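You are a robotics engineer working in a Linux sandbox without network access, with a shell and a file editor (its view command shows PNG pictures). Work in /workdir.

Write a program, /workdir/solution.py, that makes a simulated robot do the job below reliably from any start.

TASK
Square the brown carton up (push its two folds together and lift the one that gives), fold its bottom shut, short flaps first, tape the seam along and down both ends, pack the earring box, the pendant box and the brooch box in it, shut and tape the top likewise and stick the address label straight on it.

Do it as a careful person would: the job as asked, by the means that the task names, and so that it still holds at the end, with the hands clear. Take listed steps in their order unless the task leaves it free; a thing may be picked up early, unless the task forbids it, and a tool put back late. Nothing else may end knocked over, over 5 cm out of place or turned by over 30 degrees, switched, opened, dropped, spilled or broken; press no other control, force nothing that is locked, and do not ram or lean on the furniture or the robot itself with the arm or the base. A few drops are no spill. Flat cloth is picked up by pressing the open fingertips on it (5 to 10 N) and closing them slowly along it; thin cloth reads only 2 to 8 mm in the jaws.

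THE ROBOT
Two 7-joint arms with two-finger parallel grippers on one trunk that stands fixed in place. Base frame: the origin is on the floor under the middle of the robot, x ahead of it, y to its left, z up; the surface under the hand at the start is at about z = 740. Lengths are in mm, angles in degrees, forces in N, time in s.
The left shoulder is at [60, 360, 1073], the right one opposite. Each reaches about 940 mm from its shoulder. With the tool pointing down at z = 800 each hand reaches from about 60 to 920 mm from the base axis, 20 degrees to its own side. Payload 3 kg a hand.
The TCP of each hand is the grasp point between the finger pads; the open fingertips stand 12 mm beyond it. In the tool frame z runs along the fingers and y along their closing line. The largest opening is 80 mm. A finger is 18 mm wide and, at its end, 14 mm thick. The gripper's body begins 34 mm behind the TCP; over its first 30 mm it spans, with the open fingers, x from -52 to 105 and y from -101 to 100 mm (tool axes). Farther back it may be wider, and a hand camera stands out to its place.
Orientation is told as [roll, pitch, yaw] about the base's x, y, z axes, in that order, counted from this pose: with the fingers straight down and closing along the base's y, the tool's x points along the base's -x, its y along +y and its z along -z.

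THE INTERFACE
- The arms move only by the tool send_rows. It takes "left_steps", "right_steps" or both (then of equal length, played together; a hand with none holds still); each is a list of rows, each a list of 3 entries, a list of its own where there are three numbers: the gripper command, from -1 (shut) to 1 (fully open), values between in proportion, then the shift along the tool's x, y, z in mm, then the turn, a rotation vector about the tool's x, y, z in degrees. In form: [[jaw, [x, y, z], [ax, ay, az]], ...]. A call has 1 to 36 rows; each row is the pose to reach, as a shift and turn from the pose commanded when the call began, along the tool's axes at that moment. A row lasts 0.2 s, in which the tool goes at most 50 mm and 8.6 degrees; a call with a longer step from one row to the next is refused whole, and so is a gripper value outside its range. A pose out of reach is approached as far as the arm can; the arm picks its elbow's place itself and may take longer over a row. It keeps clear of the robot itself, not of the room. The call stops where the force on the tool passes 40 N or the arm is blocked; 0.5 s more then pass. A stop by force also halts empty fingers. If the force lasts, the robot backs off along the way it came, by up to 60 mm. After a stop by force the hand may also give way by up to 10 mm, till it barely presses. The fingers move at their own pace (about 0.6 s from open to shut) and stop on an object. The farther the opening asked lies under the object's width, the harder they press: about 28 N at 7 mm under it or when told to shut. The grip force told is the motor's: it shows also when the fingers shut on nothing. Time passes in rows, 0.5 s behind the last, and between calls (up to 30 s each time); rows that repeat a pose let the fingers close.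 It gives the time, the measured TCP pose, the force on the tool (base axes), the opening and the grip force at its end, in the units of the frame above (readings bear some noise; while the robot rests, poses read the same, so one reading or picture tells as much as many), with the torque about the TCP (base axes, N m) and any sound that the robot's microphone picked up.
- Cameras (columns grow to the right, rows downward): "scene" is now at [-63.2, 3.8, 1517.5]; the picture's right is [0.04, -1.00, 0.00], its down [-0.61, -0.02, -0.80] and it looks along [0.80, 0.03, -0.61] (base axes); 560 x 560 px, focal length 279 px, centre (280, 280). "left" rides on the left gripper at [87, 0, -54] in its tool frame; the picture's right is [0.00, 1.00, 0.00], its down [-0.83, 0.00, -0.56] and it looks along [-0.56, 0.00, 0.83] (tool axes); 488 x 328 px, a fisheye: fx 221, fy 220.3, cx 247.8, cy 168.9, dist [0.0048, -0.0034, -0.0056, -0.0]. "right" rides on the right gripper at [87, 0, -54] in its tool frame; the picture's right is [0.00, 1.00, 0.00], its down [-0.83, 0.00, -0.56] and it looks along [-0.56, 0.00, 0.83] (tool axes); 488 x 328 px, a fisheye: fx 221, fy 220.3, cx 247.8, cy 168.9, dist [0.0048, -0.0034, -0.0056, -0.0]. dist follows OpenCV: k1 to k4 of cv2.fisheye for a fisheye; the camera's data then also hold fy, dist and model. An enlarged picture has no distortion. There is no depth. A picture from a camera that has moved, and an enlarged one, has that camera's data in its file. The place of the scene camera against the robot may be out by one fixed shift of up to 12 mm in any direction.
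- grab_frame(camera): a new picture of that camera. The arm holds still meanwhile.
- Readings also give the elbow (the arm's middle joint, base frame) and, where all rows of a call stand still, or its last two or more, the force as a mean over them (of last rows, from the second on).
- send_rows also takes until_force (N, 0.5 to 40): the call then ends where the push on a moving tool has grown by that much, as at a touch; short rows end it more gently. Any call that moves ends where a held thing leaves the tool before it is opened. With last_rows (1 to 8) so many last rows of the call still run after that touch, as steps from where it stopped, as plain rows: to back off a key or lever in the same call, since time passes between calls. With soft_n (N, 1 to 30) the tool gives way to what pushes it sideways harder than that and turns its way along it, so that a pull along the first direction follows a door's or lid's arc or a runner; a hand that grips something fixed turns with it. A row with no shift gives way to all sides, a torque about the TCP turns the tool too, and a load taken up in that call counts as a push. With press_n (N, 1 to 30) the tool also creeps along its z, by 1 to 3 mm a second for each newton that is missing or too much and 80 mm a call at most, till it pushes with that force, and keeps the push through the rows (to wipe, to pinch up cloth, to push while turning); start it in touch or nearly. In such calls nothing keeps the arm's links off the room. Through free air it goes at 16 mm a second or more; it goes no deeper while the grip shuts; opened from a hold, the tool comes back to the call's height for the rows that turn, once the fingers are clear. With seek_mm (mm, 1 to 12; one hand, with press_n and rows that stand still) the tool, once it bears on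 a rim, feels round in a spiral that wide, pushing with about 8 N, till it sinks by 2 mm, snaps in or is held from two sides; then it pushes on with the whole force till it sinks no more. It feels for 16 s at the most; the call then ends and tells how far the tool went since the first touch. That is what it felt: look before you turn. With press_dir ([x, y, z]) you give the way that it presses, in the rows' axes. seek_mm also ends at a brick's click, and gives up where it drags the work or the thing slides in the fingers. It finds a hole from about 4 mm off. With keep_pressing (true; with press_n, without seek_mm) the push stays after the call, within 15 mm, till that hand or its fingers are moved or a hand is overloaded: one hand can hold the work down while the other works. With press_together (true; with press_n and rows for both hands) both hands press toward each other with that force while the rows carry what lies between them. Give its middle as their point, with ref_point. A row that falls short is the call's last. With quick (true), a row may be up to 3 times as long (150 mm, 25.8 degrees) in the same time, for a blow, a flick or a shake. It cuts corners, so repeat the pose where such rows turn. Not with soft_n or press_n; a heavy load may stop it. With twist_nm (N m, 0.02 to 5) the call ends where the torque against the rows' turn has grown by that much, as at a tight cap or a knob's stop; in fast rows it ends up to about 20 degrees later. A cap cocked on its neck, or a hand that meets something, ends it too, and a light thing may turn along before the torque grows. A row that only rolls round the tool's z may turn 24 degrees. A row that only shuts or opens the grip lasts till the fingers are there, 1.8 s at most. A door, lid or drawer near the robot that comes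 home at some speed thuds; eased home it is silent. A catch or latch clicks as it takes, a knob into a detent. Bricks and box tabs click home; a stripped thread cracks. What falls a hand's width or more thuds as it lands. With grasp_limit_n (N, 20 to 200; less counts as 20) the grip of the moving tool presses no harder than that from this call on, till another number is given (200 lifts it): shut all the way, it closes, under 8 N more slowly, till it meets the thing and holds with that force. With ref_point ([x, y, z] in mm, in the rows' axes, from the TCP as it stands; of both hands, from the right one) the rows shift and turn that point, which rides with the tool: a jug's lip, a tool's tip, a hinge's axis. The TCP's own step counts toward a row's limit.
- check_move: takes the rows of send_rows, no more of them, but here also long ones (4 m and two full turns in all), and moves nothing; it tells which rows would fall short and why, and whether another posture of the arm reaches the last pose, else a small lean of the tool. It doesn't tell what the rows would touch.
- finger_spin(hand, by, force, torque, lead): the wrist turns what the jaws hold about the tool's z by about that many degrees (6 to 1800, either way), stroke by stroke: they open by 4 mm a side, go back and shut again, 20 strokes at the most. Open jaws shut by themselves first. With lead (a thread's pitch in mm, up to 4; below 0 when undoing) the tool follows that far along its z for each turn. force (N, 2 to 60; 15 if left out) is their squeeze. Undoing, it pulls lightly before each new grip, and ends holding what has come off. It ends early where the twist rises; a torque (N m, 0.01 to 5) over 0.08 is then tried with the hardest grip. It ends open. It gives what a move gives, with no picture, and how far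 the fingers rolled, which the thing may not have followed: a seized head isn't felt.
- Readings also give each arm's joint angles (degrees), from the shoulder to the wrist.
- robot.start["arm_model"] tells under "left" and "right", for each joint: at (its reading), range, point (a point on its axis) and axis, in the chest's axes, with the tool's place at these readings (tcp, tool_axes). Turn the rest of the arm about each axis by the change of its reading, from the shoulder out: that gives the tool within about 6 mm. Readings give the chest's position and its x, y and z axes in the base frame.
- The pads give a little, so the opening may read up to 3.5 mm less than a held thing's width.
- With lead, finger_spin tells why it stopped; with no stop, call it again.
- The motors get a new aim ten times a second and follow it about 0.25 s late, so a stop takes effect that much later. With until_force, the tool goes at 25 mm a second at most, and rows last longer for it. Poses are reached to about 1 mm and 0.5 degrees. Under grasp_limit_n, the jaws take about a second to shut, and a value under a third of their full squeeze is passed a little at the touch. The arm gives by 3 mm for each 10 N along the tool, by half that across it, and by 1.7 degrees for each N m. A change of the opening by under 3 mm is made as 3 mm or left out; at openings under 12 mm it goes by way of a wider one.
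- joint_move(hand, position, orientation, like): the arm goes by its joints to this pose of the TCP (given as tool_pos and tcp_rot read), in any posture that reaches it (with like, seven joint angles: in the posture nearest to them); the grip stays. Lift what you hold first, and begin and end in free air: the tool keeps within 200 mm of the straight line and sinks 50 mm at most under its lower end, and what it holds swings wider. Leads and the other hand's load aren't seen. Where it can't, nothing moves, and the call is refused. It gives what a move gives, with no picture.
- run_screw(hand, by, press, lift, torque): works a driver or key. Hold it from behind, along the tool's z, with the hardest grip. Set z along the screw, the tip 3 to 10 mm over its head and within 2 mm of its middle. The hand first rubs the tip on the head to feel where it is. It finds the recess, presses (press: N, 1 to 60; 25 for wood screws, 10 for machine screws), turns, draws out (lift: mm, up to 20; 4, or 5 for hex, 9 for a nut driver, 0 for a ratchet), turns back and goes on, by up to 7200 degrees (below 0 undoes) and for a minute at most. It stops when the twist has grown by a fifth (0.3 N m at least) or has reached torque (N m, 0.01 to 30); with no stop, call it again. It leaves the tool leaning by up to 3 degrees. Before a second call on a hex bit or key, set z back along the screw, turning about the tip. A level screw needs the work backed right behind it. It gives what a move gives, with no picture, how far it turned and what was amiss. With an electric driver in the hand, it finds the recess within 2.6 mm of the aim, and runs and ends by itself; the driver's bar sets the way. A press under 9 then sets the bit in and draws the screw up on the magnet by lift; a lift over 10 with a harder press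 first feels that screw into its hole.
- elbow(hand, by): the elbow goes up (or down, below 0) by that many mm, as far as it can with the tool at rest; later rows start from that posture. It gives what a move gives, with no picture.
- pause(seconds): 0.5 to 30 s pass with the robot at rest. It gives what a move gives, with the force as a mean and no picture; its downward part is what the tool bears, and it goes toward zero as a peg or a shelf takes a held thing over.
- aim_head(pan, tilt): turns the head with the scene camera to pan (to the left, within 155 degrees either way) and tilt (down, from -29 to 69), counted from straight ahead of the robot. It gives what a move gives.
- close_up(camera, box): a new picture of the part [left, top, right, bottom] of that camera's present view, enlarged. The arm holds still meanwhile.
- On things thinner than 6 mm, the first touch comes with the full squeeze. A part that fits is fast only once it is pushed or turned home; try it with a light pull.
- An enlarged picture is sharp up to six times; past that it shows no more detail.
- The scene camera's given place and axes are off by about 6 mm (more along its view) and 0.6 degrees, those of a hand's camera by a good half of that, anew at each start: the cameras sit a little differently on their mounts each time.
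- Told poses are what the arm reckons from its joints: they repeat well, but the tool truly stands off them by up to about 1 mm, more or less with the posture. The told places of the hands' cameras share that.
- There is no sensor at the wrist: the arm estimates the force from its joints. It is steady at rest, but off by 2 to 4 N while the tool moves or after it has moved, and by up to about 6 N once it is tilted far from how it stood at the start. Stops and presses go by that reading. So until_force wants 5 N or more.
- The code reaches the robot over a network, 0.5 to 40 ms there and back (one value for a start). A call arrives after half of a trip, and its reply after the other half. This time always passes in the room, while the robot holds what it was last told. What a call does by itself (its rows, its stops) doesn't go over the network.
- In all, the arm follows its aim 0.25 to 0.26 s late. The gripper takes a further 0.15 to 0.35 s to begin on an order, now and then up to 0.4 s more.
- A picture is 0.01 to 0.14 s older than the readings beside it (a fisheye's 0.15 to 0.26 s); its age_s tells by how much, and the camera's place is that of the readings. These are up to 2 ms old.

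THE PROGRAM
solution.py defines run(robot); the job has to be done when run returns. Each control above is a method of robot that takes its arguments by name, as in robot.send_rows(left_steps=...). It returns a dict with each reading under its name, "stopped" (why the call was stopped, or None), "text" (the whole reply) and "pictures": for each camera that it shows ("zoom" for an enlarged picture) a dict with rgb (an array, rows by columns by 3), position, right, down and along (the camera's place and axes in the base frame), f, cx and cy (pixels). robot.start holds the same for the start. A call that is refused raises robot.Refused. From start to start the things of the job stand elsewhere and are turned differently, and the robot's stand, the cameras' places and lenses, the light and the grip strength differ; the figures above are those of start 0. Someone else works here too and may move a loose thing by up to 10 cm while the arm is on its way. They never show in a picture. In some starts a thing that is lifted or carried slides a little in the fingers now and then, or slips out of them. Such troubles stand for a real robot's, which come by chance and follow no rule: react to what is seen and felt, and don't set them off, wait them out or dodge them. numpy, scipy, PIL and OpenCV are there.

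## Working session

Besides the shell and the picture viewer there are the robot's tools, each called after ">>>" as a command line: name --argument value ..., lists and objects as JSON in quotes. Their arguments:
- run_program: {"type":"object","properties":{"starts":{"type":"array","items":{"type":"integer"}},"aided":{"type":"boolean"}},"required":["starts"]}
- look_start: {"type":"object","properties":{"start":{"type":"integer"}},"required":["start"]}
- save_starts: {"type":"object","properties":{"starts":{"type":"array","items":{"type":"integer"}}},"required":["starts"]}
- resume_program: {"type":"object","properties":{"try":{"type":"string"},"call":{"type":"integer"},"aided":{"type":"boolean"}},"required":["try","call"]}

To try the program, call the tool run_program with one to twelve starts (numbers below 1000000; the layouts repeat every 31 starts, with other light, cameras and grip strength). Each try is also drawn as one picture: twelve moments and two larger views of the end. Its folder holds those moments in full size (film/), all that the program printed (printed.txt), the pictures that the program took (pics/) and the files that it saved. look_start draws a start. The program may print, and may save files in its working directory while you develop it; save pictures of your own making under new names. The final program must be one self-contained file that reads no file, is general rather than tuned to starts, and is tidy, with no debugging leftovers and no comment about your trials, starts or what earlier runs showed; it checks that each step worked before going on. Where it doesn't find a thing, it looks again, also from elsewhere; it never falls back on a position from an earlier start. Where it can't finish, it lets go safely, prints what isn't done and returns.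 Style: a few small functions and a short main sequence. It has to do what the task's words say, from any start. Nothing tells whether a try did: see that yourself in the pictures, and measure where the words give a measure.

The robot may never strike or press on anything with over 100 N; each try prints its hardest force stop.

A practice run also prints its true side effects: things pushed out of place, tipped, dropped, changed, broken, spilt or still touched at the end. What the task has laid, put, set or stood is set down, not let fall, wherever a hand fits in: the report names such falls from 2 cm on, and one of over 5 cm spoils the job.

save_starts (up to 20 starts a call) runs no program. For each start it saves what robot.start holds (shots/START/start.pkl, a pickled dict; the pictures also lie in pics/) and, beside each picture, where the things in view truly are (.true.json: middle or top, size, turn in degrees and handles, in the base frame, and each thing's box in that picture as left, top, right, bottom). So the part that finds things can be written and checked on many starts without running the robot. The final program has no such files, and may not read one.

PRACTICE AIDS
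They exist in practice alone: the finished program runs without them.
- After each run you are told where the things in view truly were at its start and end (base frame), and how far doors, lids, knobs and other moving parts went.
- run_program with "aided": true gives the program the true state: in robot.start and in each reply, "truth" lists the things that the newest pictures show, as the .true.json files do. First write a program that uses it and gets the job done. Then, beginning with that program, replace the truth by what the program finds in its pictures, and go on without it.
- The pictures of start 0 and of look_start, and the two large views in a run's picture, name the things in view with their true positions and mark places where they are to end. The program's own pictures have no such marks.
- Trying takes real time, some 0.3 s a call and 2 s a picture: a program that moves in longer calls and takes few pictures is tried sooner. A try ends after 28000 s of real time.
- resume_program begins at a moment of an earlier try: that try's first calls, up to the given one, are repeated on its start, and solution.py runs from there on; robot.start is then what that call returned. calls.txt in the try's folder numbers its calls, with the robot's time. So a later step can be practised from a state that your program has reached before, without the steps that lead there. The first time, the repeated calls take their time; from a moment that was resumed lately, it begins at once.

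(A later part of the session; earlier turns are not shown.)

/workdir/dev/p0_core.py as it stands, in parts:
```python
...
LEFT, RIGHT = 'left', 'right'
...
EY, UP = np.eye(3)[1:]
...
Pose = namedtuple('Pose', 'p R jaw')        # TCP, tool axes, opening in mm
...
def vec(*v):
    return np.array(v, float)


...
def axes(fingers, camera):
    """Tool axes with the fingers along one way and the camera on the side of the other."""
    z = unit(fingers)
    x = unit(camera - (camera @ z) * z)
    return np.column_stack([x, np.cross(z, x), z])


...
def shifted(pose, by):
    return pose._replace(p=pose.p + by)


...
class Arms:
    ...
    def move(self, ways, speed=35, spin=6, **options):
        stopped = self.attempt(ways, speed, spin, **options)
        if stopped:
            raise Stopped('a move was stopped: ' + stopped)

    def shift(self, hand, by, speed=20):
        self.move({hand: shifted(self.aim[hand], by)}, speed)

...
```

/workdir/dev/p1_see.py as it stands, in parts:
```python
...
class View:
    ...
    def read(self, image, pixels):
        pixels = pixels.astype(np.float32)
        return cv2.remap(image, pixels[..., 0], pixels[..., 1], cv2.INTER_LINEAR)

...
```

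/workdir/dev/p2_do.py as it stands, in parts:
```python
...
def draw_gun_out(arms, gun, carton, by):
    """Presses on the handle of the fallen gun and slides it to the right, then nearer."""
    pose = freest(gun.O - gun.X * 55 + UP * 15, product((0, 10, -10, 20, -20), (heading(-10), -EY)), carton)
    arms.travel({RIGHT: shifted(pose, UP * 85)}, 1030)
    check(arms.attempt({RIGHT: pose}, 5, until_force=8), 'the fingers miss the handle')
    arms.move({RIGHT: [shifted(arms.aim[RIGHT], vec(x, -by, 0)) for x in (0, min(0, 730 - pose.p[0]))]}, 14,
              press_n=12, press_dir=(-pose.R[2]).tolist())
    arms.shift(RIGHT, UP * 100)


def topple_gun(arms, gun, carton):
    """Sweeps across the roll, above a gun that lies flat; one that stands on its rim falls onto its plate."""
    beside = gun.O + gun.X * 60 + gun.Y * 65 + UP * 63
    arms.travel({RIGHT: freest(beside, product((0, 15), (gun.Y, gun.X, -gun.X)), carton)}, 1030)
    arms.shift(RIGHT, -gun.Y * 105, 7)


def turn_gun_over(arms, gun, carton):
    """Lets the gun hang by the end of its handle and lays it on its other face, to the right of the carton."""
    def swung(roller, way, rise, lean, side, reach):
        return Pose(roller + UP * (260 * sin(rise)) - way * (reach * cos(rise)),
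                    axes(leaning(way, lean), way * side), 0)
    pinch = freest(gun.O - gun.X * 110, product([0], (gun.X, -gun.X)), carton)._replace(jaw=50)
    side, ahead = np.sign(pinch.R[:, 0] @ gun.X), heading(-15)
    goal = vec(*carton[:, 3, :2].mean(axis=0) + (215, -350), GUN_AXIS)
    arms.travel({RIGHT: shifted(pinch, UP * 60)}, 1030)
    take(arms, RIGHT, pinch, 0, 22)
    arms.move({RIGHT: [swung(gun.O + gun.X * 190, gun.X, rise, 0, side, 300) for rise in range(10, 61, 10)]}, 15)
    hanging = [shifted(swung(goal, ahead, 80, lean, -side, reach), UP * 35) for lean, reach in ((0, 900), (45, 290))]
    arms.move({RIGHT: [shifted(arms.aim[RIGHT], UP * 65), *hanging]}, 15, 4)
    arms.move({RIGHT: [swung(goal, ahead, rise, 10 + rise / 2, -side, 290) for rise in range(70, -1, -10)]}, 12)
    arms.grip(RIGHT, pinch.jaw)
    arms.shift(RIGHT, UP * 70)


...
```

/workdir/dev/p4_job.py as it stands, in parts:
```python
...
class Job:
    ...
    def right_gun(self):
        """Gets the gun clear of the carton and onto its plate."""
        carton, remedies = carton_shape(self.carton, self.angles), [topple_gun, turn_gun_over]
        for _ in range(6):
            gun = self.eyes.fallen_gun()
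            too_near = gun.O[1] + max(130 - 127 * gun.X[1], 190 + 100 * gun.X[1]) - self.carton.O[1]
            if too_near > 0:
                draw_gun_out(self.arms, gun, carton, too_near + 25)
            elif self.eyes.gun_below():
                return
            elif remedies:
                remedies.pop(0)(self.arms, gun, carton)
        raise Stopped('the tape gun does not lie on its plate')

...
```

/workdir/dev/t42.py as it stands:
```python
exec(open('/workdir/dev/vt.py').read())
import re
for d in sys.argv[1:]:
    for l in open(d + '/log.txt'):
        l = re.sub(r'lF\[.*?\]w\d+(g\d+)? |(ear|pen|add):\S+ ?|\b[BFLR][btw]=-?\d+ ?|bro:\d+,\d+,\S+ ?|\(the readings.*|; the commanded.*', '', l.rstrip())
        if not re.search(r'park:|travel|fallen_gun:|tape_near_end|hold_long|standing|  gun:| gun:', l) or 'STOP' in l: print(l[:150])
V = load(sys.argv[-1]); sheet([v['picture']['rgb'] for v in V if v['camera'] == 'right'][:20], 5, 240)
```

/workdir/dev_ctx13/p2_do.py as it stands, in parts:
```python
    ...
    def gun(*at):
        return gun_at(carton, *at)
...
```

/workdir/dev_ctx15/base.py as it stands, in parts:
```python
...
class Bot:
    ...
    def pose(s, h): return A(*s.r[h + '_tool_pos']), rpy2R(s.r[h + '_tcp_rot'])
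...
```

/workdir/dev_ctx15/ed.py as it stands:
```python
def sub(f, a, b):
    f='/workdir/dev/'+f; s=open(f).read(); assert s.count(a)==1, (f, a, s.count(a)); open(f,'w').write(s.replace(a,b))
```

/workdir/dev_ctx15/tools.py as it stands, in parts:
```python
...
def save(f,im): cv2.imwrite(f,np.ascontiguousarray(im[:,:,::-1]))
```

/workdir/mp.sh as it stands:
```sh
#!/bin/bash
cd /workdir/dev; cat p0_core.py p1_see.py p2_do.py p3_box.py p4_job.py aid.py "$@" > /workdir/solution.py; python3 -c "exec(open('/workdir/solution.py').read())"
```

```bash
cd /workdir && cat dev/p0_core.py
```

```text
"""Squares a flat carton up, tapes its bottom, packs three boxes, tapes its top and labels it.

Things are found by fitting their edges to the cameras' pictures. Lengths are in mm and angles in degrees, in the
base frame. The sequence is in run, at the end.
"""
import re
from collections import namedtuple
from contextlib import suppress
from functools import partial
from itertools import islice, permutations, product

import cv2
import numpy as np
from scipy.optimize import least_squares
from scipy.spatial.transform import Rotation

LEFT, RIGHT = 'left', 'right'
SIDE = {LEFT: 1, RIGHT: -1}
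EY, UP = np.eye(3)[1:]
DOWN = np.diag([-1., 1., -1.])      # tool axes at roll, pitch, yaw = 0
EASY_JOINTS = [0, 0, 0, 130, 0, 50, 0]
TABLE = 740.

# The carton, by its inner faces, on which its creases lie.
CARD, HALF_LENGTH, HALF_WIDTH, HALF_HEIGHT, FLAP, SLOT = 3.5, 110., 75., 50.7, 76.4, 2.75
RIM_BOTTOM_UP, RIM_UPRIGHT = 917., 843.3    # height of the upper long creases
LABEL, FEEDER_TOP = (114, 76, .4), 815.
PACKING_TILT = 23
GUN_AXIS = 769.     # height of the lying tape gun's handle
GUN_TILT = 17       # the hand's camera then backs the handle's end, so that the gun cannot sag in the fingers
BOXES = {'earring box': (52, 52, 30), 'pendant box': (85, 52, 28), 'brooch box': (56, 45, 32)}

Pose = namedtuple('Pose', 'p R jaw')        # TCP, tool axes, opening in mm
Place = namedtuple('Place', 'O X Y')        # a point and two level axes
Table = namedtuple('Table', 'front left')   # the x and the y of two edges
Grip = namedtuple('Grip', 'hand quarter tilt depth')     # a way to hold or to pull a box
Move = namedtuple('Move', 'act name grip to')            # of a box
Match = namedtuple('Match', 'samples pixels normals weight met lit')


class Failed(Exception):
    """A step did not work and could not be made good."""


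class Stopped(Failed):
    """A move or a grip went wrong; the step may be tried again."""


def check(condition, trouble):
    if not condition:
        raise Stopped(trouble)


# ---------------------------------------------------------------- geometry

def vec(*v):
    return np.array(v, float)


def sin(deg):
    return np.sin(np.radians(deg))


def cos(deg):
    return np.cos(np.radians(deg))


def unit(v):
    return np.asarray(v, float) / np.linalg.norm(v)


def heading(deg):
    return vec(cos(deg), sin(deg), 0)


def bearing(v):
    return np.degrees(np.arctan2(v[1], v[0]))


def wrap(deg, period=360):
    return (deg + period / 2) % period - period / 2


def turn(axis, deg):
    return Rotation.from_rotvec(unit(axis) * deg, degrees=True).as_matrix()


def place(x, y, yaw, z=TABLE):
    return Place(vec(x, y, z), heading(yaw), heading(yaw + 90))


def axes(fingers, camera):
    """Tool axes with the fingers along one way and the camera on the side of the other."""
    z = unit(fingers)
    x = unit(camera - (camera @ z) * z)
    return np.column_stack([x, np.cross(z, x), z])


def leaning(towards, deg):
    """The way of fingers that point down and by deg towards a level direction."""
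    return towards * sin(deg) - UP * cos(deg)


def shifted(pose, by):
    return pose._replace(p=pose.p + by)


def swing_and_twist(hand, R):
    """Lean of the tool and bearing of its camera, counted the way round that the wrist can go."""
    axis = np.cross(-UP, R[:, 2])
    swing = axis / (np.linalg.norm(axis) + 1e-9) * np.degrees(np.arccos(np.clip(-R[2, 2], -1, 1)))
    twist = bearing(Rotation.from_rotvec(-swing, degrees=True).apply(R[:, 0]))
    return np.r_[swing, SIDE[hand] * ((SIDE[hand] * twist + 60) % 360 - 60)]


def between(hand, a, b, k):
    s = swing_and_twist(hand, a.R) * (1 - k) + swing_and_twist(hand, b.R) * k
    R = Rotation.from_rotvec(s[:3], degrees=True).as_matrix() @ axes(-UP, heading(s[3]))
    return Pose(a.p + (b.p - a.p) * k, R, a.jaw + (b.jaw - a.jaw) * k)


# -------------------------------------------------------------------- arms

class Arms:
    """Moves the hands through poses given in the base frame."""

    def __init__(self, robot):
        self.robot = robot
        self.now = dict(robot.start)
        self.aim = {hand: self.measured(hand, self.width(hand)) for hand in SIDE}
        self.holding = dict.fromkeys(SIDE, False)
        self.source = {}        # where a hand took the thing that it carries
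        self.asked = {}

    def measured(self, hand, jaw):
        R = Rotation.from_euler('xyz', self.now[hand + '_tcp_rot'], degrees=True).as_matrix() @ DOWN
        return Pose(vec(*self.now[hand + '_tool_pos']), R, jaw)

    def width(self, hand):
        return self.now[hand + '_grip_width']

    def force(self, hand):
        return vec(*self.now[hand + '_contact_force'])

    def rows(self, hand, poses):
        p0, R0, _ = self.aim[hand]
        return [[float(np.clip(jaw / 40 - 1, -1, 1)), (R0.T @ (p - p0)).tolist(),
                 Rotation.from_matrix(R0.T @ R).as_rotvec(degrees=True).tolist()] for p, R, jaw in poses]

    def sample(self, ways, speed, spin):
        """Cuts the hands' ways into rows that pass their waypoints together."""
        last, paths = dict(self.aim), {hand: [] for hand in ways}
        for i in range(max(map(len, ways.values()))):
            goal = {hand: way[min(i, len(way) - 1)] for hand, way in ways.items()}
            need = max(max(np.linalg.norm(goal[h].p - last[h].p) / speed,
                           np.linalg.norm(swing_and_twist(h, goal[h].R) - swing_and_twist(h, last[h].R)) / spin,
                           abs(goal[h].jaw - last[h].jaw) / 25) for h in ways)
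            n = max(1, int(np.ceil(need - 1e-6)))
            for hand in ways:
                paths[hand] += [between(hand, last[hand], goal[hand], k / n) for k in range(1, n + 1)]
            last = goal
        return paths

    def send(self, paths, **options):
        """Makes one call; returns why it fell short, or None."""
        try:
            reply = self.robot.send_rows(**{h + '_steps': self.rows(h, path) for h, path in paths.items()}, **options)
        except self.robot.Refused as refusal:
            reply = {**self.robot.pause(seconds=.5), 'stopped': str(refusal)}
        self.now.update(reply)
        return reply['stopped'] or next((line for line in reply['text'].split('\n') if 'out of reach' in line), None)

    def attempt(self, ways, speed=35, spin=6, **options):
        """Takes each hand through its poses (mm and degrees a row); returns why it stopped, or None."""
        ways = {hand: [way] if isinstance(way, Pose) else list(way) for hand, way in ways.items()}
        paths = self.sample(ways, speed, spin)
        while any(paths.values()):
            part = {hand: path[:36] for hand, path in paths.items()}
            stopped = self.send(part, **options)
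            for hand, path in part.items():
                self.aim[hand] = self.measured(hand, path[-1].jaw) if stopped else path[-1]
            done = 36
            if stopped:
                # Card that slides out from between parted fingers was never held: go on.
                parted = re.search(r'row (\d+) \((left|right) hand\): the held thing left', stopped)
                if not parted or self.holding[parted[2]]:
                    return stopped
                done = int(parted[1]) - 1
            paths = {hand: path[done:] for hand, path in paths.items()}
        return None

    def move(self, ways, speed=35, spin=6, **options):
        stopped = self.attempt(ways, speed, spin, **options)
        if stopped:
            raise Stopped('a move was stopped: ' + stopped)

    def shift(self, hand, by, speed=20):
        self.move({hand: shifted(self.aim[hand], by)}, speed)

    def grip(self, hand, jaw):
        """Sets the opening and returns what it reads then."""
        self.aim[hand] = self.aim[hand]._replace(jaw=jaw)
        self.holding[hand] = False
        self.source.pop(hand, None)
        self.attempt({hand: [self.aim[hand]] * 4})
        self.holding[hand] = self.now[hand + '_gripper_force'] > 3
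        return self.width(hand)

    def route(self, hand, goal, height):
        """Up to a height, across, and down to the goal."""
        return [shifted(pose, UP * max(0, height - pose.p[2])) for pose in (self.aim[hand], goal)] + [goal]

    def travel(self, goals, height):
        self.move({hand: self.route(hand, goal, height) for hand, goal in goals.items()})

    def reaches(self, hand, way):
        """Whether the parked hand can go this way."""
        key = hand, np.round([np.vstack([pose.p, pose.R * 100]) for pose in way]).tobytes()
        if key not in self.asked:
            path = self.sample({hand: way}, 70, 16)[hand]
            rows = self.rows(hand, path[::-int(np.ceil(len(path) / 36))][::-1])
            self.asked[key] = 'every row is in reach' in self.robot.check_move(**{hand + '_steps': rows})['text']
        return self.asked[key]

    def park(self, *hands):
        """Clear of the work and of the head's view of it, with the elbows up."""
        goals = {hand: Pose(vec(480, SIDE[hand] * 500, 1040), DOWN, 80) for hand in hands or SIDE}
        stopped = self.attempt({hand: self.route(hand, goal, 1000) for hand, goal in goals.items()})
        check(not stopped or 'out of reach' in stopped, f'a move was stopped: {stopped}')
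        for hand, goal in goals.items():
            twisted = np.abs(np.subtract(self.now[hand + '_joint angles'], EASY_JOINTS)).max() > 45
            if twisted or np.linalg.norm(self.measured(hand, 80).p - goal.p) > 2.5:
                self.now.update(self.robot.joint_move(hand=hand, position=goal.p.tolist(),
                                                      orientation=[0, 0, 0], like=EASY_JOINTS))
                self.aim[hand] = self.measured(hand, 80) if self.now['stopped'] else goal
```

```bash
cd /workdir && python3 dev/t42.py runs/108_* | tail -n +7 | cut -c1-220; ls runs/108_*; ls runs/108_*/film
```

```text
   taped False
   see #16 r red tape gun [ 689 -312   37]  err [-41.1  -9.5   0.6]
#17 draw_gun_out:3 rF[1 1 1]w0 bro:636,-90,866/178/90 red:730,-302,767/36/176
#18 draw_gun_out:4 rF[-1 0 2]w0 bro:635,-90,866/178/90 red:730,-302,767/36/176   STOP stopped in row 17 (right hand): the force on the tool changed by
#19 draw_gun_out:5 rF[0 5 11]w0 bro:635,-90,866/178/90 red:717,-406,767/56/176
#20 draw_gun_out:7 rF[0 1 2]w0 bro:635,-90,866/178/90 red:715,-406,767/56/176
   see #26 r red tape gun [ 681 -430   58]  err [-34.3 -23.5   1.7]
#27 draw_gun_out:3 rF[0 1 2]w0 bro:635,-90,866/178/90 red:715,-406,767/56/176
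#28 draw_gun_out:4 rF[0 2 2]w0 bro:635,-90,866/178/90 red:715,-406,767/56/176   STOP stopped in row 17 (right hand): the force on the tool changed by 
#29 draw_gun_out:5 rF[-1 5 12]w0 bro:635,-90,866/178/90 red:713,-437,767/59/176
#30 draw_gun_out:7 rF[0 0 2]w0 bro:635,-90,866/178/90 red:712,-438,767/59/176
   see #36 r red tape gun [ 680 -464   59]  err [-32.4 -26.2   0.3]
   see #38 red tape gun NONE  None
#39 topple_gun:3 rF[0 2 0]w0 bro:635,-90,866/178/90 red:712,-438,767/59/176
#40 topple_gun:4 rF[0 2 1]w0 bro:635,-90,866/178/90 red:712,-438,767/59/176
   see #46 r red tape gun [ 680 -465   59]  err [-31.6 -26.7   0.2]
   see #48 red tape gun NONE  None
#49 turn_gun_over:8 rF[0 2 2]w50 bro:635,-90,866/178/90 red:712,-438,767/59/176
#50 take:2 rF[0 1 1]w50 bro:635,-90,866/178/90 red:712,-438,767/59/176
#51 take:3 rF[1 1 0]w50 bro:635,-90,866/178/90 red:712,-438,767/59/176
#52 grip:5 rF[0 2 1]w22 bro:635,-90,866/178/90 red:713,-438,768/60/177
#53 take:6 rF[0 1 -2]w22g34 bro:635,-90,866/178/90 red:714,-440,770/59/179
#54 turn_gun_over:10 rF[-1 1 -4]w22g34 bro:635,-90,866/178/90 red:764,-357,871/59/130
#56 turn_gun_over:12 rF[3 3 -2]w22g34 bro:600,-81,866/157/90 red:832,-493,907/-16/80
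#58 turn_gun_over:13 rF[1 1 8]w22g34 bro:600,-81,866/157/90 red:722,-464,771/-15/3
#59 grip:5 rF[2 1 2]w50 bro:600,-81,866/157/90 red:720,-463,769/-14/0
#60 turn_gun_over:15 rF[1 1 0]w50 bro:600,-81,866/157/90 red:720,-463,769/-14/0
   see #66 r red tape gun [ 682 -471  -14]  err [-38.4  -8.1  -0.3]
   see #68 r red tape gun [ 718 -464  -14]  err [-2.2 -1.3 -0.3]
   see #71 r red tape gun [ 721 -465  -11]  err [ 1.1 -2.4  3.1]
   see #74 r red tape gun [ 720 -464  -15]  err [-0.1 -1.2 -0.7]
#75 take:2 rF[1 1 1]w43 bro:600,-81,866/157/90 red:720,-463,769/-14/0
#76 take:3 rF[-1 2 4]w43 bro:600,-81,866/157/90 red:728,-464,770/-14/1
#77 grip:5 rF[0 2 3]w22 bro:600,-81,866/157/90 red:728,-465,770/-14/1
#78 take:6 rF[0 1 -4]w22g34 bro:600,-81,866/157/90 red:728,-464,784/-14/2
#82 bring_gun:8 rF[1 4 0]w22g34 bro:600,-82,867/157/90 red:698,-324,920/-87/80
#83 bring_gun:9 rF[2 6 1]w22g34 bro:600,-82,867/157/90 red:742,-227,1005/-157/89
#84 tape_seam:3 rF[6 4 1]w22g34 bro:599,-82,867/157/90 red:725,-222,1006/-70/89
#85 tape_seam:4 rF[8 3 0]w22g34  bro:598,-82,868/157/90 red:718,-219,1049/-43/89  HEARD rip, rip
#86 tape_seam:6 rF[10 1 2]w30g34 bro:595,-82,869/157/91 red:662,-195,1068/-29/85  HEARD rip, rip
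calls.txt
film
film.png
log.txt
pics
printed.txt
solution.py
views.pkl
00_537s.png
01_542s.png
02_542s.png
03_571s.png
04_602s.png
05_602s.png
06_633s.png
07_633s.png
08_667s.png
09_710s.png
10_710s.png
11_732s.png
```

```bash
cd /workdir/dev && python3 - <<'E'
exec(open('ed.py').read())
sub('p2_do.py','''    hanging = [shifted(swung(goal, ahead, 80, lean, -side, reach), UP * 35) for lean, reach in ((0, 900), (45, 290))]
    arms.move({RIGHT: [shifted(arms.aim[RIGHT], UP * 65), *hanging]}, 15, 4)
''','''    lifted, over = shifted(arms.aim[RIGHT], UP * 65), shifted(swung(goal, ahead, 80, 45, -side, 290), UP * 35)
    clear = Pose(over.p - vec(100, 80, 0), axes(-UP, -ahead * side), 0)
    arms.move({RIGHT: [lifted, lifted._replace(p=clear.p), clear, over]}, 15, 4)
''')
E
cd /workdir; echo 22 20 24 17 > dev/queue.txt; ./mp.sh e52.py
```

```text
(no output)
```

>>> resume_program --try "094_start233" --call 340 --aided true

```text
start 233: the program ran to its end; ended at 641 s after 53 calls; force stops 1, the hardest at 44 N; side effects: carton back bottom is still touched; picture: runs/109_start233/film.png
truly, at the start (base frame, mm): earring box middle [702.0, 27.0, 755.0], turned -179.0 degrees; brown carton inside top [628.0, -308.0, 818.0], turned -87.0 degrees; pendant box middle [624.0, -46.0, 754.0], turned 7.0 degrees; brooch box middle [757.0, -133.0, 756.0], turned -164.0 degrees; address label middle [858.0, -4.0, 815.0], turned -89.0 degrees; brown carton front bottom flap middle [583.0, -311.0, 742.0], turned to 0.0 degrees (shut 90.0, open 0.0); brown carton left bottom flap middle [585.0, -276.0, 748.0], turned to 0.0 degrees (shut 90.0, open 0.0); brown carton back bottom flap middle [592.0, -461.0, 751.0], turned to 0.0 degrees (shut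 90.0, open 0.0); brown carton left wall middle [670.0, -271.0, 748.0], turned to 2.0 degrees (shut 90.0, open 0.0); brown carton back wall middle [681.0, -455.0, 751.0], turned to 178.0 degrees (shut 90.0, open 0.0); brown carton left top flap middle [755.0, -266.0, 748.0], turned to 0.0 degrees (shut 90.0, open 0.0); brown carton front top flap middle [761.0, -301.0, 742.0], turned to 0.0 degrees (shut 90.0, open 0.0); brown carton back top flap middle [770.0, -450.0, 751.0], turned to 0.0 degrees (shut 90.0, open 0.0)
truly, at the end (base frame, mm): brown carton middle [641.0, -97.0, 868.0], turned 175.0 degrees; earring box middle [586.0, 161.0, 755.0], turned -180.0 degrees; brown carton inside top [635.0, -174.0, 913.0], turned 175.0 degrees; pendant box middle [667.0, 160.0, 754.0], turned -90.0 degrees; brooch box middle [756.0, 161.0, 756.0], turned 180.0 degrees; address label middle [858.0, -4.0, 815.0], turned -89.0 degrees; brown carton left wall middle [743.0, -184.0, 866.0], turned to 87.4 degrees (shut 90.0, open 0.0); brown carton back wall middle [621.0, -250.0, 868.0], turned to 92.6 degrees (shut 90.0, open 0.0); brown carton left bottom flap middle [706.0, -179.0, 914.0], turned to 89.1 degrees (shut 90.0, open 0.0); red tape gun middle [651.0, -377.0, 789.0], turned -157.0 degrees; brown carton left top flap middle [741.0, -183.0, 781.0], turned to 0.1 degrees (shut 90.0, open 0.0); brown carton back bottom flap middle [626.0, -213.0, 930.0], turned to 73.6 degrees (shut 90.0, open 0.0); brown carton back top flap middle [620.0, -249.0, 779.0], turned to 1.3 degrees (shut 90.0, open 0.0); brown carton front bottom flap middle [640.0, -128.0, 942.0], turned to 53.2 degrees (shut 90.0, open 0.0); carton leaflet middle [1006.0, -361.0, 873.0], turned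 -91.0 degrees; brown carton right bottom flap middle [559.0, -169.0, 917.0], turned to 89.4 degrees (shut 90.0, open 0.0)
truly, parts that move: brown carton front bottom flap turns from 90 (shut) to 0 (open) degrees: 0 at the start, 0 to 90.3 on the way, 53.2 at the end; brown carton left bottom flap turns from 90 (shut) to 0 (open) degrees: 0 at the start, 0 to 90.1 on the way, 89.1 at the end; brown carton back bottom flap turns from 90 (shut) to 0 (open) degrees: 0 at the start, 0 to 90.3 on the way, 73.6 at the end; brown carton left wall turns from 90 (shut) to 0 (open) degrees: 2 at the start, 2 to 88.6 on the way, 87.4 at the end; brown carton back wall turns from 90 (shut) to 0 (open) degrees: 178 at the start, 91.4 to 178 on the way, 92.6 at the end; brown carton left top flap turns from 90 (shut) to 0 (open) degrees: 0 at the start, 0 to 0.1 on the way, 0.1 at the end; brown carton front top flap turns from 90 (shut) to 0 (open) degrees: 0 at the start, 0 to 1.4 on the way, 1.4 at the end; brown carton back top flap turns from 90 (shut) to 0 (open) degrees: 0 at the start, 0 to 1.3 on the way, 1.3 at the end
DROP 22 [ 784.5 -702.1  768.5] ([769.0, -271.0, 789.0], -134.0, 90, [676.0, 903.0])
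a move was stopped: stopped in row 12 (right hand): the force on the tool passed its limit at 44 N (the readings are from after the stop); the commanded pose is now the measured one
```

```bash
cd /workdir && python3 dev/t42.py runs/109_* | tail -n +4 | cut -c1-220; ls runs/109_*/pics; cat dev/p1_see.py | sed -n '/def gun_parts/,/^def [a-f,h-z]/p' | head -60; grep -n "def " dev/p1_see.py
```

```text
#4 let_go:6 rF[1 5 4]w43  bro:639,-96,866/174/90 red:769,-271,789/-134/90
#5 grip:5 rF[1 6 4]w43 bro:639,-96,866/174/90 red:769,-271,789/-134/90
#6 let_go:6 rF[1 5 4]w43 bro:639,-95,866/174/90 red:769,-271,789/-134/90
   taped False
   see #29 r red tape gun [ 771 -270 -133]  err [1.7 1.5 0.8]
#30 draw_gun_out:3 rF[1 1 1]w0 bro:639,-95,866/174/90 red:769,-271,789/-134/90
#31 draw_gun_out:4 rF[0 1 1]w0 bro:639,-95,866/174/90 red:769,-271,789/-134/90   STOP stopped in row 13 (right hand): the force on the tool changed by
#32 draw_gun_out:5 rF[3 0 13]w0 bro:639,-95,866/174/90 red:692,-418,789/-136/90
#33 draw_gun_out:7 rF[1 0 0]w0 bro:639,-95,866/174/90 red:689,-419,789/-136/90
   see #39 r red tape gun [ 693 -419 -132]  err [ 3.7 -0.4  3.6]
   see #41 red tape gun NONE  None
#42 topple_gun:3 rF[0 1 1]w0 bro:639,-95,866/174/90 red:689,-419,789/-136/90
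#43 topple_gun:4 rF[0 0 0]w0 bro:639,-95,866/174/90 red:651,-377,789/-157/90
   see #49 r red tape gun [ 655 -381 -152]  err [ 3.8 -3.7  4.7]
   see #51 red tape gun NONE  None
#52 turn_gun_over:8 rF[1 2 6]w50 bro:642,-97,868/175/90 red:651,-377,789/-157/90   STOP stopped in row 12 (right hand): the force on the tool passed i
381_scene.json
381_scene.png
383_zoom.json
383_zoom.png
391_zoom.json
391_zoom.png
392_zoom.json
392_zoom.png
396_right.json
396_right.png
399_right.json
399_right.png
402_right.json
402_right.png
405_right.json
405_right.png
408_right.json
408_right.png
411_right.json
411_right.png
419_right.json
419_right.png
422_right.json
422_right.png
424_right.json
424_right.png
429_right.json
429_right.png
432_right.json
432_right.png
435_right.json
435_right.png
def gun_parts(view):
    """The tape gun's red handle and red hub, as far as they show: the level points of each, and its long axis."""
    corner, parts = vec(440, -800), {}
    for part, z in (('handle', 785), ('hub', 798)):
        r, g, b = view.plan(z, corner, (580, 850)).transpose(2, 0, 1)
        red = ((r > 1.7 * g) & (r - g > 3 * abs(g - b)) & (r > 50)).astype(np.uint8)
        count, numbers = cv2.connectedComponents(cv2.morphologyEx(red, cv2.MORPH_OPEN, np.ones((5, 5))))
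        for blob in sorted((np.argwhere(numbers == k) + corner for k in range(1, count)), key=len):
            if len(blob) > 600:
                spread, ways = np.linalg.eigh(np.cov(blob.T))
                if (spread[1] > 5 * spread[0]) == (part == 'handle'):
                    parts[part] = np.c_[blob, np.zeros(len(blob))], vec(*ways[:, 1], 0)
    return parts


# ------------------------------------------------------------------ seeing

class Eyes:
    """Finds things with the three cameras. The arms are parked when a search begins."""

    def __init__(self, arms):
        self.arms, self.robot = arms, arms.robot
        self.errors = {camera: np.zeros(6) for camera in ('scene', LEFT, RIGHT)}
        self.wide = View(self.robot.start['pictures']['scene'], self.errors['scene'])
        self.table = None
        self.feeder = np.empty((0, 5, 3))

    def head(self, point, radius):
        half = radius * self.wide.scale(point)
        middle = np.clip(self.wide.project(point), half, len(self.wide.rgb) - half - 1)
        box = np.r_[middle - half, middle + half].round().astype(int).tolist()
        return View(self.robot.close_up(camera='scene', box=box)['pictures']['zoom'], self.errors['scene'])

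    def hand(self, hand):
        self.arms.now.update(self.robot.pause(seconds=.5))
        picture = self.robot.grab_frame(camera=hand)['pictures'][hand]
        return View(picture, self.errors[hand], self.arms.measured(hand, self.arms.width(hand)))

    def looks(self, point, radius):
        """Views of a place: from the head, then from a free hand above it."""
        yield self.head(point, radius)
        hand = LEFT if point[1] > -100 or self.arms.holding[RIGHT] else RIGHT
        for x, y in ((540, 30), (620, 150)):
            if not self.arms.holding[hand]:
                self.arms.travel({hand: Pose(vec(x, point[1] + SIDE[hand] * y, 1060), DOWN, 80)}, 1040)
                view = self.hand(hand)
                self.arms.park(hand)
                yield view

    def calibrate(self, flat):
        """Finds the errors of the cameras' mounts from several views of the flat carton."""
        x, y, _ = flat.O + flat.X * 75
        stations = {RIGHT: [(x - 60, y, 970, 180, 0), (x, y - 80, 970, -90, 0), (x - 30, y + 60, 930, 110, 0)],
                    LEFT: [(x - 130, max(y + 130, -90), 990, 180, 15), (x - 60, max(y + 200, -70), 970, 100, 20)]}
        views = []
        for hand, stops in stations.items():
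            for *p, camera, lean in stops:
                self.arms.travel({hand: Pose(vec(*p), axes(leaning(-EY, lean), heading(camera)), 80)}, 970)
                views.append(self.hand(hand))
            self.arms.park(hand)
5:def block(centre, half, R=np.eye(3)):
10:def moved(blocks, R, to):
17:def within(blocks, points):
22:def distance(blocks, points):
28:def hidden(blocks, points, eye):
37:def edge_samples(blocks, step):
49:def on_blocks(blocks, samples):
56:def sleeve(angle, upper, lower):
74:def lying_shape(x, y, yaw, angle=2):
79:def standing_shape(rim, x, y, yaw, skew, *flaps):
85:def carton_shape(carton, angles):
90:def cuboid_shape(size, top, x, y, yaw):
94:def box_form(name):
99:def hand_shape(pose):
112:    def __init__(self, picture, error, hand=None):
121:    def project(self, points, error=None):
134:    def read(self, image, pixels):
138:    def visible(self, blocks, samples):
150:    def scale(self, point):
154:    def colours(self, points):
157:    def plan(self, z, corner, size):
161:    def edge_strength(self, pixels, normals, lit):
170:    def edge_maps(self, blur):
179:    def search(self, shape, pose, reach, index=2, changes=(0,)):
197:    def match(self, blocks, reach):
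216:def refine(shape, pose, views, errors=(), tops=1):
225:    def unpack(values):
230:    def misses(values):
244:def tint(rgb):
249:def peaks(image, count, least):
259:def gun_parts(view):
279:    def __init__(self, arms):
286:    def head(self, point, radius):
292:    def hand(self, hand):
297:    def looks(self, point, radius):
308:    def calibrate(self, flat):
328:    def lying(self, guess, last):
342:    def standing(self, guess, flaps):
356:    def taped(self, carton):
361:        def covered(start, way, distances):
367:    def find_table(self):
375:    def paleness(self, view, top):
389:    def boxes_in(self, view, names):
404:    def boxes(self, names):
413:    def box_below(self, hand, name, guess):
420:    def label(self):
435:    def label_on(self, carton):
443:    def gun_below(self):
456:    def gun(self):
470:    def fallen_gun(self):
```

View /workdir/runs/109_start233/film.png

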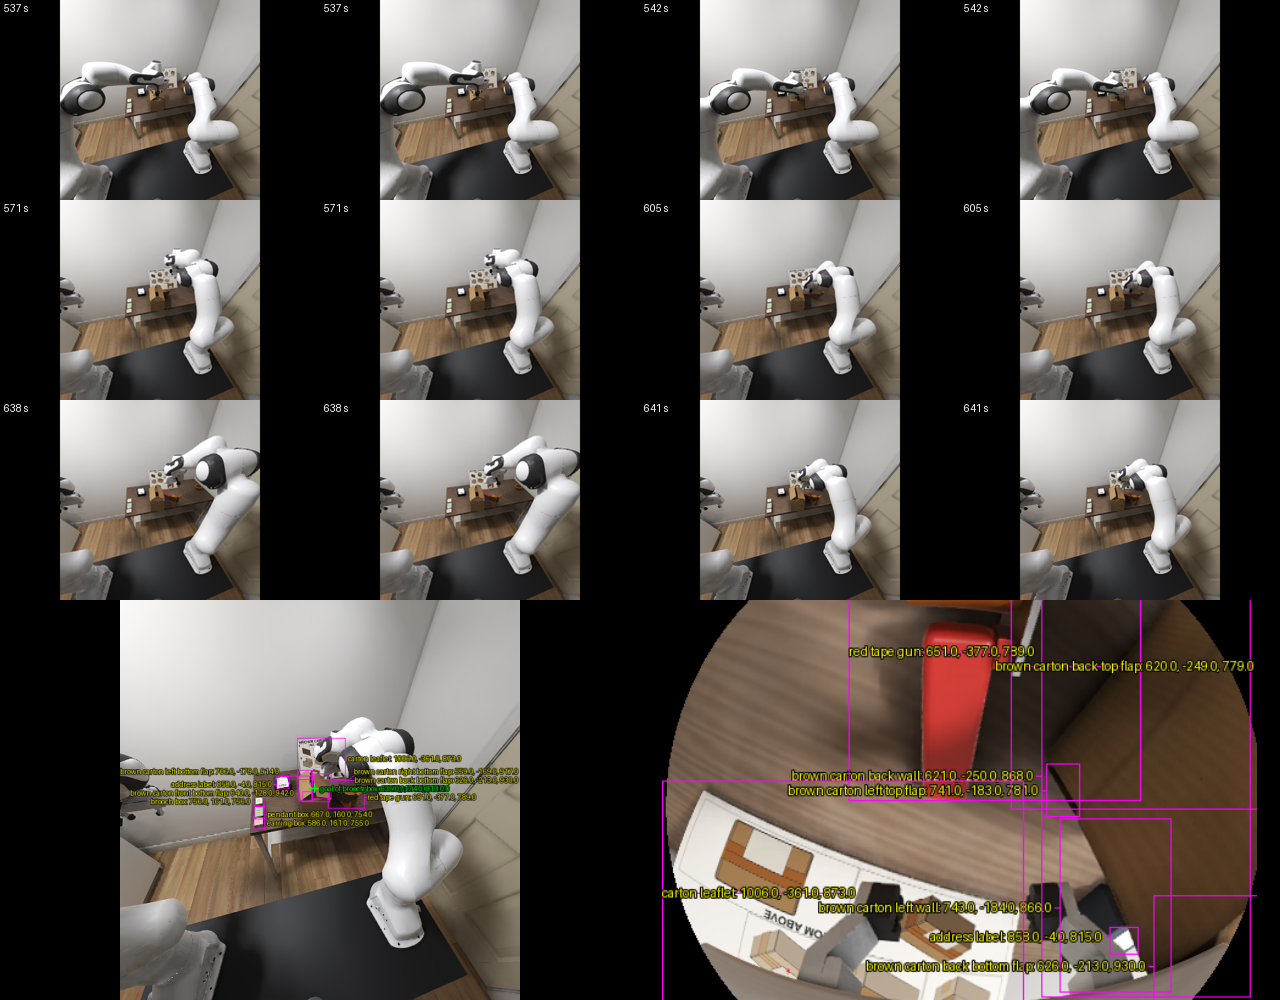

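```bash
cd /workdir && python3 - <<'E'
from PIL import Image
ims=[Image.open(f'runs/109_start233/pics/{n}_right.png') for n in (411,419,422,432)]
W=Image.new('RGB',(976,656))
for i,im in enumerate(ims): W.paste(im,((i%2)*488,(i//2)*328))
W.save('m.png')
E
sed -n 443,487p dev/p1_see.py
```

```text
    def gun_below(self):
        """From the right hand: where to take the tape gun if it lies on its plate, X pointing to its roller."""
        parts = gun_parts(self.hand(RIGHT))
        if len(parts) < 2:
            return None
        (handle, along), (hub, _) = parts['handle'], parts['hub']
        middle, hub = handle.mean(axis=0), hub.mean(axis=0)
        along *= np.sign((hub - middle) @ along)
        ahead, aside = (hub - middle) @ along, np.cross(along, hub - middle)[2]
        if not (90 < ahead < 150 and 10 < aside < 40):      # as it would be with the gun upside down
            return None
        return Place(middle + along * (ahead - 60) + UP * GUN_AXIS, along, np.cross(UP, along))

    def gun(self):
        """The tape gun; the right hand ends above it."""
        for x, y in ((680, -550), (640, -450), (640, -650), (760, -500), (760, -380)):
            self.arms.travel({RIGHT: Pose(vec(x, y, 1020), DOWN, 52)}, 1020)
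            gun = self.gun_below()
            for _ in range(4 if gun else 0):
                self.arms.move({RIGHT: Pose(vec(min(gun.O[0] + 20, 760), gun.O[1], 970), axes(-UP, -gun.X), 52)})
                last, gun = gun, self.gun_below()
                if not gun:
                    break
                if np.linalg.norm(gun.O - last.O) < 15:
                    return gun
        raise Failed('the tape gun is not to be seen')

    def fallen_gun(self):
        """The tape gun however it lies, by its handle and the more colourful end of that; the hand ends above it."""
        for x, y, camera in ((780, -420, -90), (680, -550, 180), (590, -380, 180), (780, -220, -90)):
            for _ in range(2):
                self.arms.travel({RIGHT: Pose(vec(min(x, 780), y, 1030), axes(-UP, heading(camera)), 80)}, 1030)
                view = self.hand(RIGHT)
                handle, along = gun_parts(view).get('handle', (None, None))
                if handle is None:
                    break
                middle, camera = handle.mean(axis=0), wrap(bearing(along) + 135, 180) - 135
                x, y, _ = middle + heading(camera) * 110
            else:
                beyond = np.mgrid[75:170, -80:80].T
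                along = max(along, -along, key=lambda way: np.ptp(np.quantile(tint(view.colours(
                    middle + UP * 790 + beyond @ [way, np.cross(UP, way)])).sum(axis=2), [.03, .97])))
                end = np.quantile((handle - middle) @ along, .01)
                return Place(middle + along * (end + 126) + UP * GUN_AXIS, along, np.cross(UP, along))
        raise Failed('the tape gun is not to be seen')
```

View /workdir/m.png

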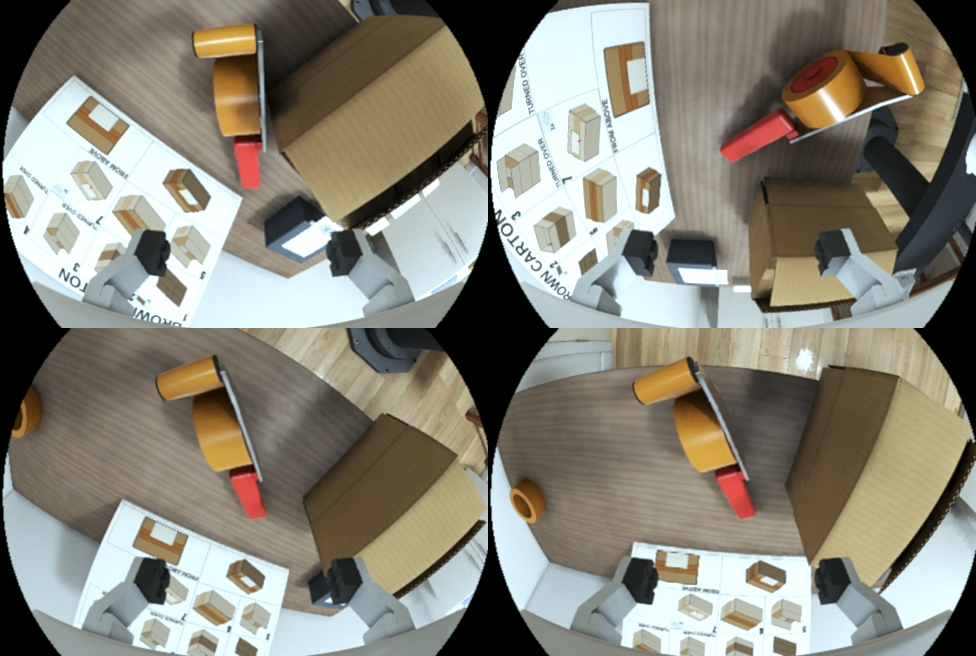

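```bash
cd /workdir/dev && python3 - <<'E'
exec(open('ed.py').read())
sub('p2_do.py','''    beside = gun.O + gun.X * 60 + gun.Y * 65 + UP * 63
''','''    beside = gun.O + gun.X * 60 + gun.Y * 70 + UP * 52
''')
sub('p2_do.py','''    arms.shift(RIGHT, -gun.Y * 105, 7)
''','''    arms.move({RIGHT: [shifted(arms.aim[RIGHT], UP * 42 - gun.Y * way) for way in (70, 115)]}, 7)
''')
sub('p2_do.py','min(0, 730 - pose.p[0])','min(0, 720 - gun.O[0])')
sub('p4_job.py','gun.O[1] + max(130 - 127 * gun.X[1], 190 + 100 * gun.X[1]) - self.carton.O[1]','gun.O[1] + 195 + 110 * abs(gun.X[1]) - self.carton.O[1]')
E
cd /workdir; echo 22 20 24 17 > dev/queue.txt; ./mp.sh e52.py
```

```text
(no output)
```

>>> resume_program --try "094_start233" --call 340 --aided true

```text
start 233: the program ran to its end; ended at 744 s after 96 calls; force stops 0; side effects: carton back bottom is still touched; carton front bottom is still touched; tape gun is still touched; picture: runs/110_start233/film.png
truly, at the start (base frame, mm): earring box middle [702.0, 27.0, 755.0], turned -179.0 degrees; brown carton inside top [628.0, -308.0, 818.0], turned -87.0 degrees; pendant box middle [624.0, -46.0, 754.0], turned 7.0 degrees; brooch box middle [757.0, -133.0, 756.0], turned -164.0 degrees; address label middle [858.0, -4.0, 815.0], turned -89.0 degrees; brown carton front bottom flap middle [583.0, -311.0, 742.0], turned to 0.0 degrees (shut 90.0, open 0.0); brown carton left bottom flap middle [585.0, -276.0, 748.0], turned to 0.0 degrees (shut 90.0, open 0.0); brown carton back bottom flap middle [592.0, -461.0, 751.0], turned to 0.0 degrees (shut 90.0, open 0.0); brown carton left wall middle [670.0, -271.0, 748.0], turned to 2.0 degrees (shut 90.0, open 0.0); brown carton back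 wall middle [681.0, -455.0, 751.0], turned to 178.0 degrees (shut 90.0, open 0.0); brown carton left top flap middle [755.0, -266.0, 748.0], turned to 0.0 degrees (shut 90.0, open 0.0); brown carton front top flap middle [761.0, -301.0, 742.0], turned to 0.0 degrees (shut 90.0, open 0.0); brown carton back top flap middle [770.0, -450.0, 751.0], turned to 0.0 degrees (shut 90.0, open 0.0)
truly, at the end (base frame, mm): brown carton middle [637.0, -94.0, 867.0], turned 176.0 degrees; earring box middle [586.0, 161.0, 755.0], turned -180.0 degrees; brown carton inside top [631.0, -171.0, 912.0], turned 176.0 degrees; pendant box middle [667.0, 160.0, 754.0], turned -90.0 degrees; brooch box middle [756.0, 161.0, 756.0], turned 180.0 degrees; address label middle [858.0, -4.0, 815.0], turned -89.0 degrees; brown carton right bottom flap middle [554.0, -167.0, 913.0], turned to 90.1 degrees (shut 90.0, open 0.0); red tape gun middle [733.0, -189.0, 1069.0], turned -10.0 degrees; brown carton right wall middle [517.0, -163.0, 866.0], turned to 87.6 degrees (shut 90.0, open 0.0); brown carton back bottom flap middle [622.0, -209.0, 918.0], turned to 90.3 degrees (shut 90.0, open 0.0); brown carton front bottom flap middle [634.0, -132.0, 918.0], turned to 90.3 degrees (shut 90.0, open 0.0); brown carton back wall middle [620.0, -247.0, 867.0], turned to 92.5 degrees (shut 90.0, open 0.0); brown carton right top flap middle [518.0, -163.0, 781.0], turned to -0.0 degrees (shut 90.0, open 0.0); brown carton left bottom flap middle [702.0, -174.0, 915.0], turned to 90.2 degrees (shut 90.0, open 0.0); brown carton back top flap middle [621.0, -245.0, 778.0], turned to 3.1 degrees (shut 90.0, open 0.0); brown carton front top flap middle [638.0, -94.0, 779.0], turned to -0.4 degrees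 (shut 90.0, open 0.0)
truly, parts that move: brown carton front bottom flap turns from 90 (shut) to 0 (open) degrees: 0 at the start, 0 to 90.3 on the way, 90.3 at the end; brown carton left bottom flap turns from 90 (shut) to 0 (open) degrees: 0 at the start, 0 to 90.2 on the way, 90.2 at the end; brown carton back bottom flap turns from 90 (shut) to 0 (open) degrees: 0 at the start, 0 to 90.3 on the way, 90.3 at the end; brown carton left wall turns from 90 (shut) to 0 (open) degrees: 2 at the start, 2 to 88.6 on the way, 87.6 at the end; brown carton back wall turns from 90 (shut) to 0 (open) degrees: 178 at the start, 91.4 to 178 on the way, 92.5 at the end; brown carton left top flap turns from 90 (shut) to 0 (open) degrees: 0 at the start, 0 to 0 on the way, 0 at the end; brown carton front top flap turns from 90 (shut) to 0 (open) degrees: 0 at the start, -0.4 to 1.4 on the way, -0.4 at the end; brown carton back top flap turns from 90 (shut) to 0 (open) degrees: 0 at the start, 0 to 3.1 on the way, 3.1 at the end
DROP 22 [ 784.5 -702.1  768.5] ([762.0, -272.0, 789.0], -128.0, 90, [676.0, 903.0])
the roller is caught at the far edge
```

```bash
cd /workdir && python3 dev/t42.py runs/110_* | tail -n +4 | cut -c1-200
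```

```text
#4 let_go:6 rF[1 6 4]w41 bro:639,-96,866/174/90 
#5 grip:5 rF[1 6 5]w41 bro:639,-97,866/174/90 
#6 let_go:6 rF[1 6 4]w41 bro:639,-95,866/174/90 red:762,-272,789/-128/90
   taped False
   see #29 r red tape gun [ 765 -271 -127]  err [2.6 0.5 1.1]
#30 draw_gun_out:3 rF[-1 2 1]w0 bro:639,-95,866/174/90 red:762,-272,789/-128/90
#31 draw_gun_out:4 rF[0 0 2]w0 bro:639,-95,866/174/90 red:762,-272,789/-128/90   STOP stopped in row 13 (right hand): the force on the tool changed by
#32 draw_gun_out:5 rF[6 1 12]w0 bro:639,-95,866/174/90 red:720,-479,789/-129/90
#33 draw_gun_out:7 rF[0 1 0]w0 bro:639,-95,866/174/90 red:718,-479,789/-129/90
   see #39 r red tape gun [ 720 -479 -127]  err [ 2.  -0.2  1.9]
   see #41 red tape gun NONE  None
#42 topple_gun:3 rF[0 1 1]w0 bro:639,-95,866/174/90 red:718,-479,789/-129/90
#43 topple_gun:4 rF[0 0 2]w0 bro:639,-95,866/174/90 red:629,-393,769/-152/0
   see #49 r red tape gun [ 640 -367 -153]  err [10.8 25.7 -0.7]
#50 draw_gun_out:3 rF[0 1 1]w0 bro:639,-95,866/174/90 red:629,-393,769/-152/0
#51 draw_gun_out:4 rF[-2 0 2]w0 bro:639,-95,866/174/90 red:630,-393,769/-152/0   STOP stopped in row 15 (right hand): the force on the tool changed by
#52 draw_gun_out:5 rF[0 3 13]w0 bro:639,-95,866/174/90 red:627,-459,769/-160/0
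#53 draw_gun_out:7 rF[1 1 1]w0 bro:639,-95,866/174/90 red:625,-460,769/-159/0
   see #59 r red tape gun [ 640 -436 -160]  err [14.5 24.5 -0.7]
   see #61 r red tape gun [ 621 -459 -160]  err [-4.3  1.  -0.7]
   see #64 r red tape gun [ 623 -464 -159]  err [-2.2 -3.7  0.4]
   see #67 r red tape gun [ 626 -454 -164]  err [ 0.5  6.1 -4.9]
#68 take:2 rF[0 -1 1]w43 bro:639,-95,866/174/90 red:625,-460,769/-159/0
#69 take:3 rF[0 -1 0]w43 bro:639,-95,866/174/90 red:625,-460,769/-159/0
#70 grip:5 rF[0 -2 0]w22 bro:639,-95,866/174/90 red:624,-459,769/-163/0
#71 take:6 rF[0 0 -1]w22g34 bro:639,-95,866/174/90 red:624,-457,775/-164/4
#72 put_down:2 rF[-1 0 -1]w22g34 bro:639,-95,866/174/90 red:667,-444,782/-164/6
#73 put_down:3 rF[-1 1 1]w22g34 bro:639,-95,866/174/90 red:665,-444,769/-164/0
#74 grip:5 rF[-1 0 1]w44 bro:639,-95,866/174/90 red:666,-444,769/-164/0
#75 put_down:5 rF[0 1 0]w44 bro:639,-95,866/174/90 red:666,-444,769/-164/0
   see #79 r red tape gun [ 666 -447 -164]  err [ 0.  -2.8  0.4]
   see #82 r red tape gun [ 667 -439 -168]  err [ 0.8  5.4 -4.3]
#83 take:2 rF[-1 1 1]w44 bro:639,-95,866/174/90 red:666,-444,769/-164/0
#84 take:3 rF[0 1 3]w44 bro:639,-95,866/174/90 red:661,-445,769/-163/1
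#85 grip:5 rF[-2 1 6]w22 bro:639,-95,866/174/90 red:659,-444,769/-167/1
#86 take:6 rF[-1 0 -4]w22g34 bro:639,-95,866/174/90 red:657,-443,783/-167/1
#91 bring_gun:8 rF[0 5 1]w22g33 bro:638,-93,866/176/90 red:803,-302,920/-69/80
#92 bring_gun:9 rF[1 5 0]w22g34 bro:638,-93,866/176/90 red:818,-196,1005/-161/90
#93 tape_seam:3 rF[8 6 2]w22g34 bro:638,-93,867/176/90 red:800,-195,1007/-23/90
#94 tape_seam:4 rF[8 5 0]w23g34 bro:637,-93,867/176/90 red:793,-194,1049/-15/89  HEARD rip, rip
#95 tape_seam:6 rF[11 5 4]w30g34 bro:637,-94,867/176/90 red:733,-189,1069/-10/86  HEARD rip
```

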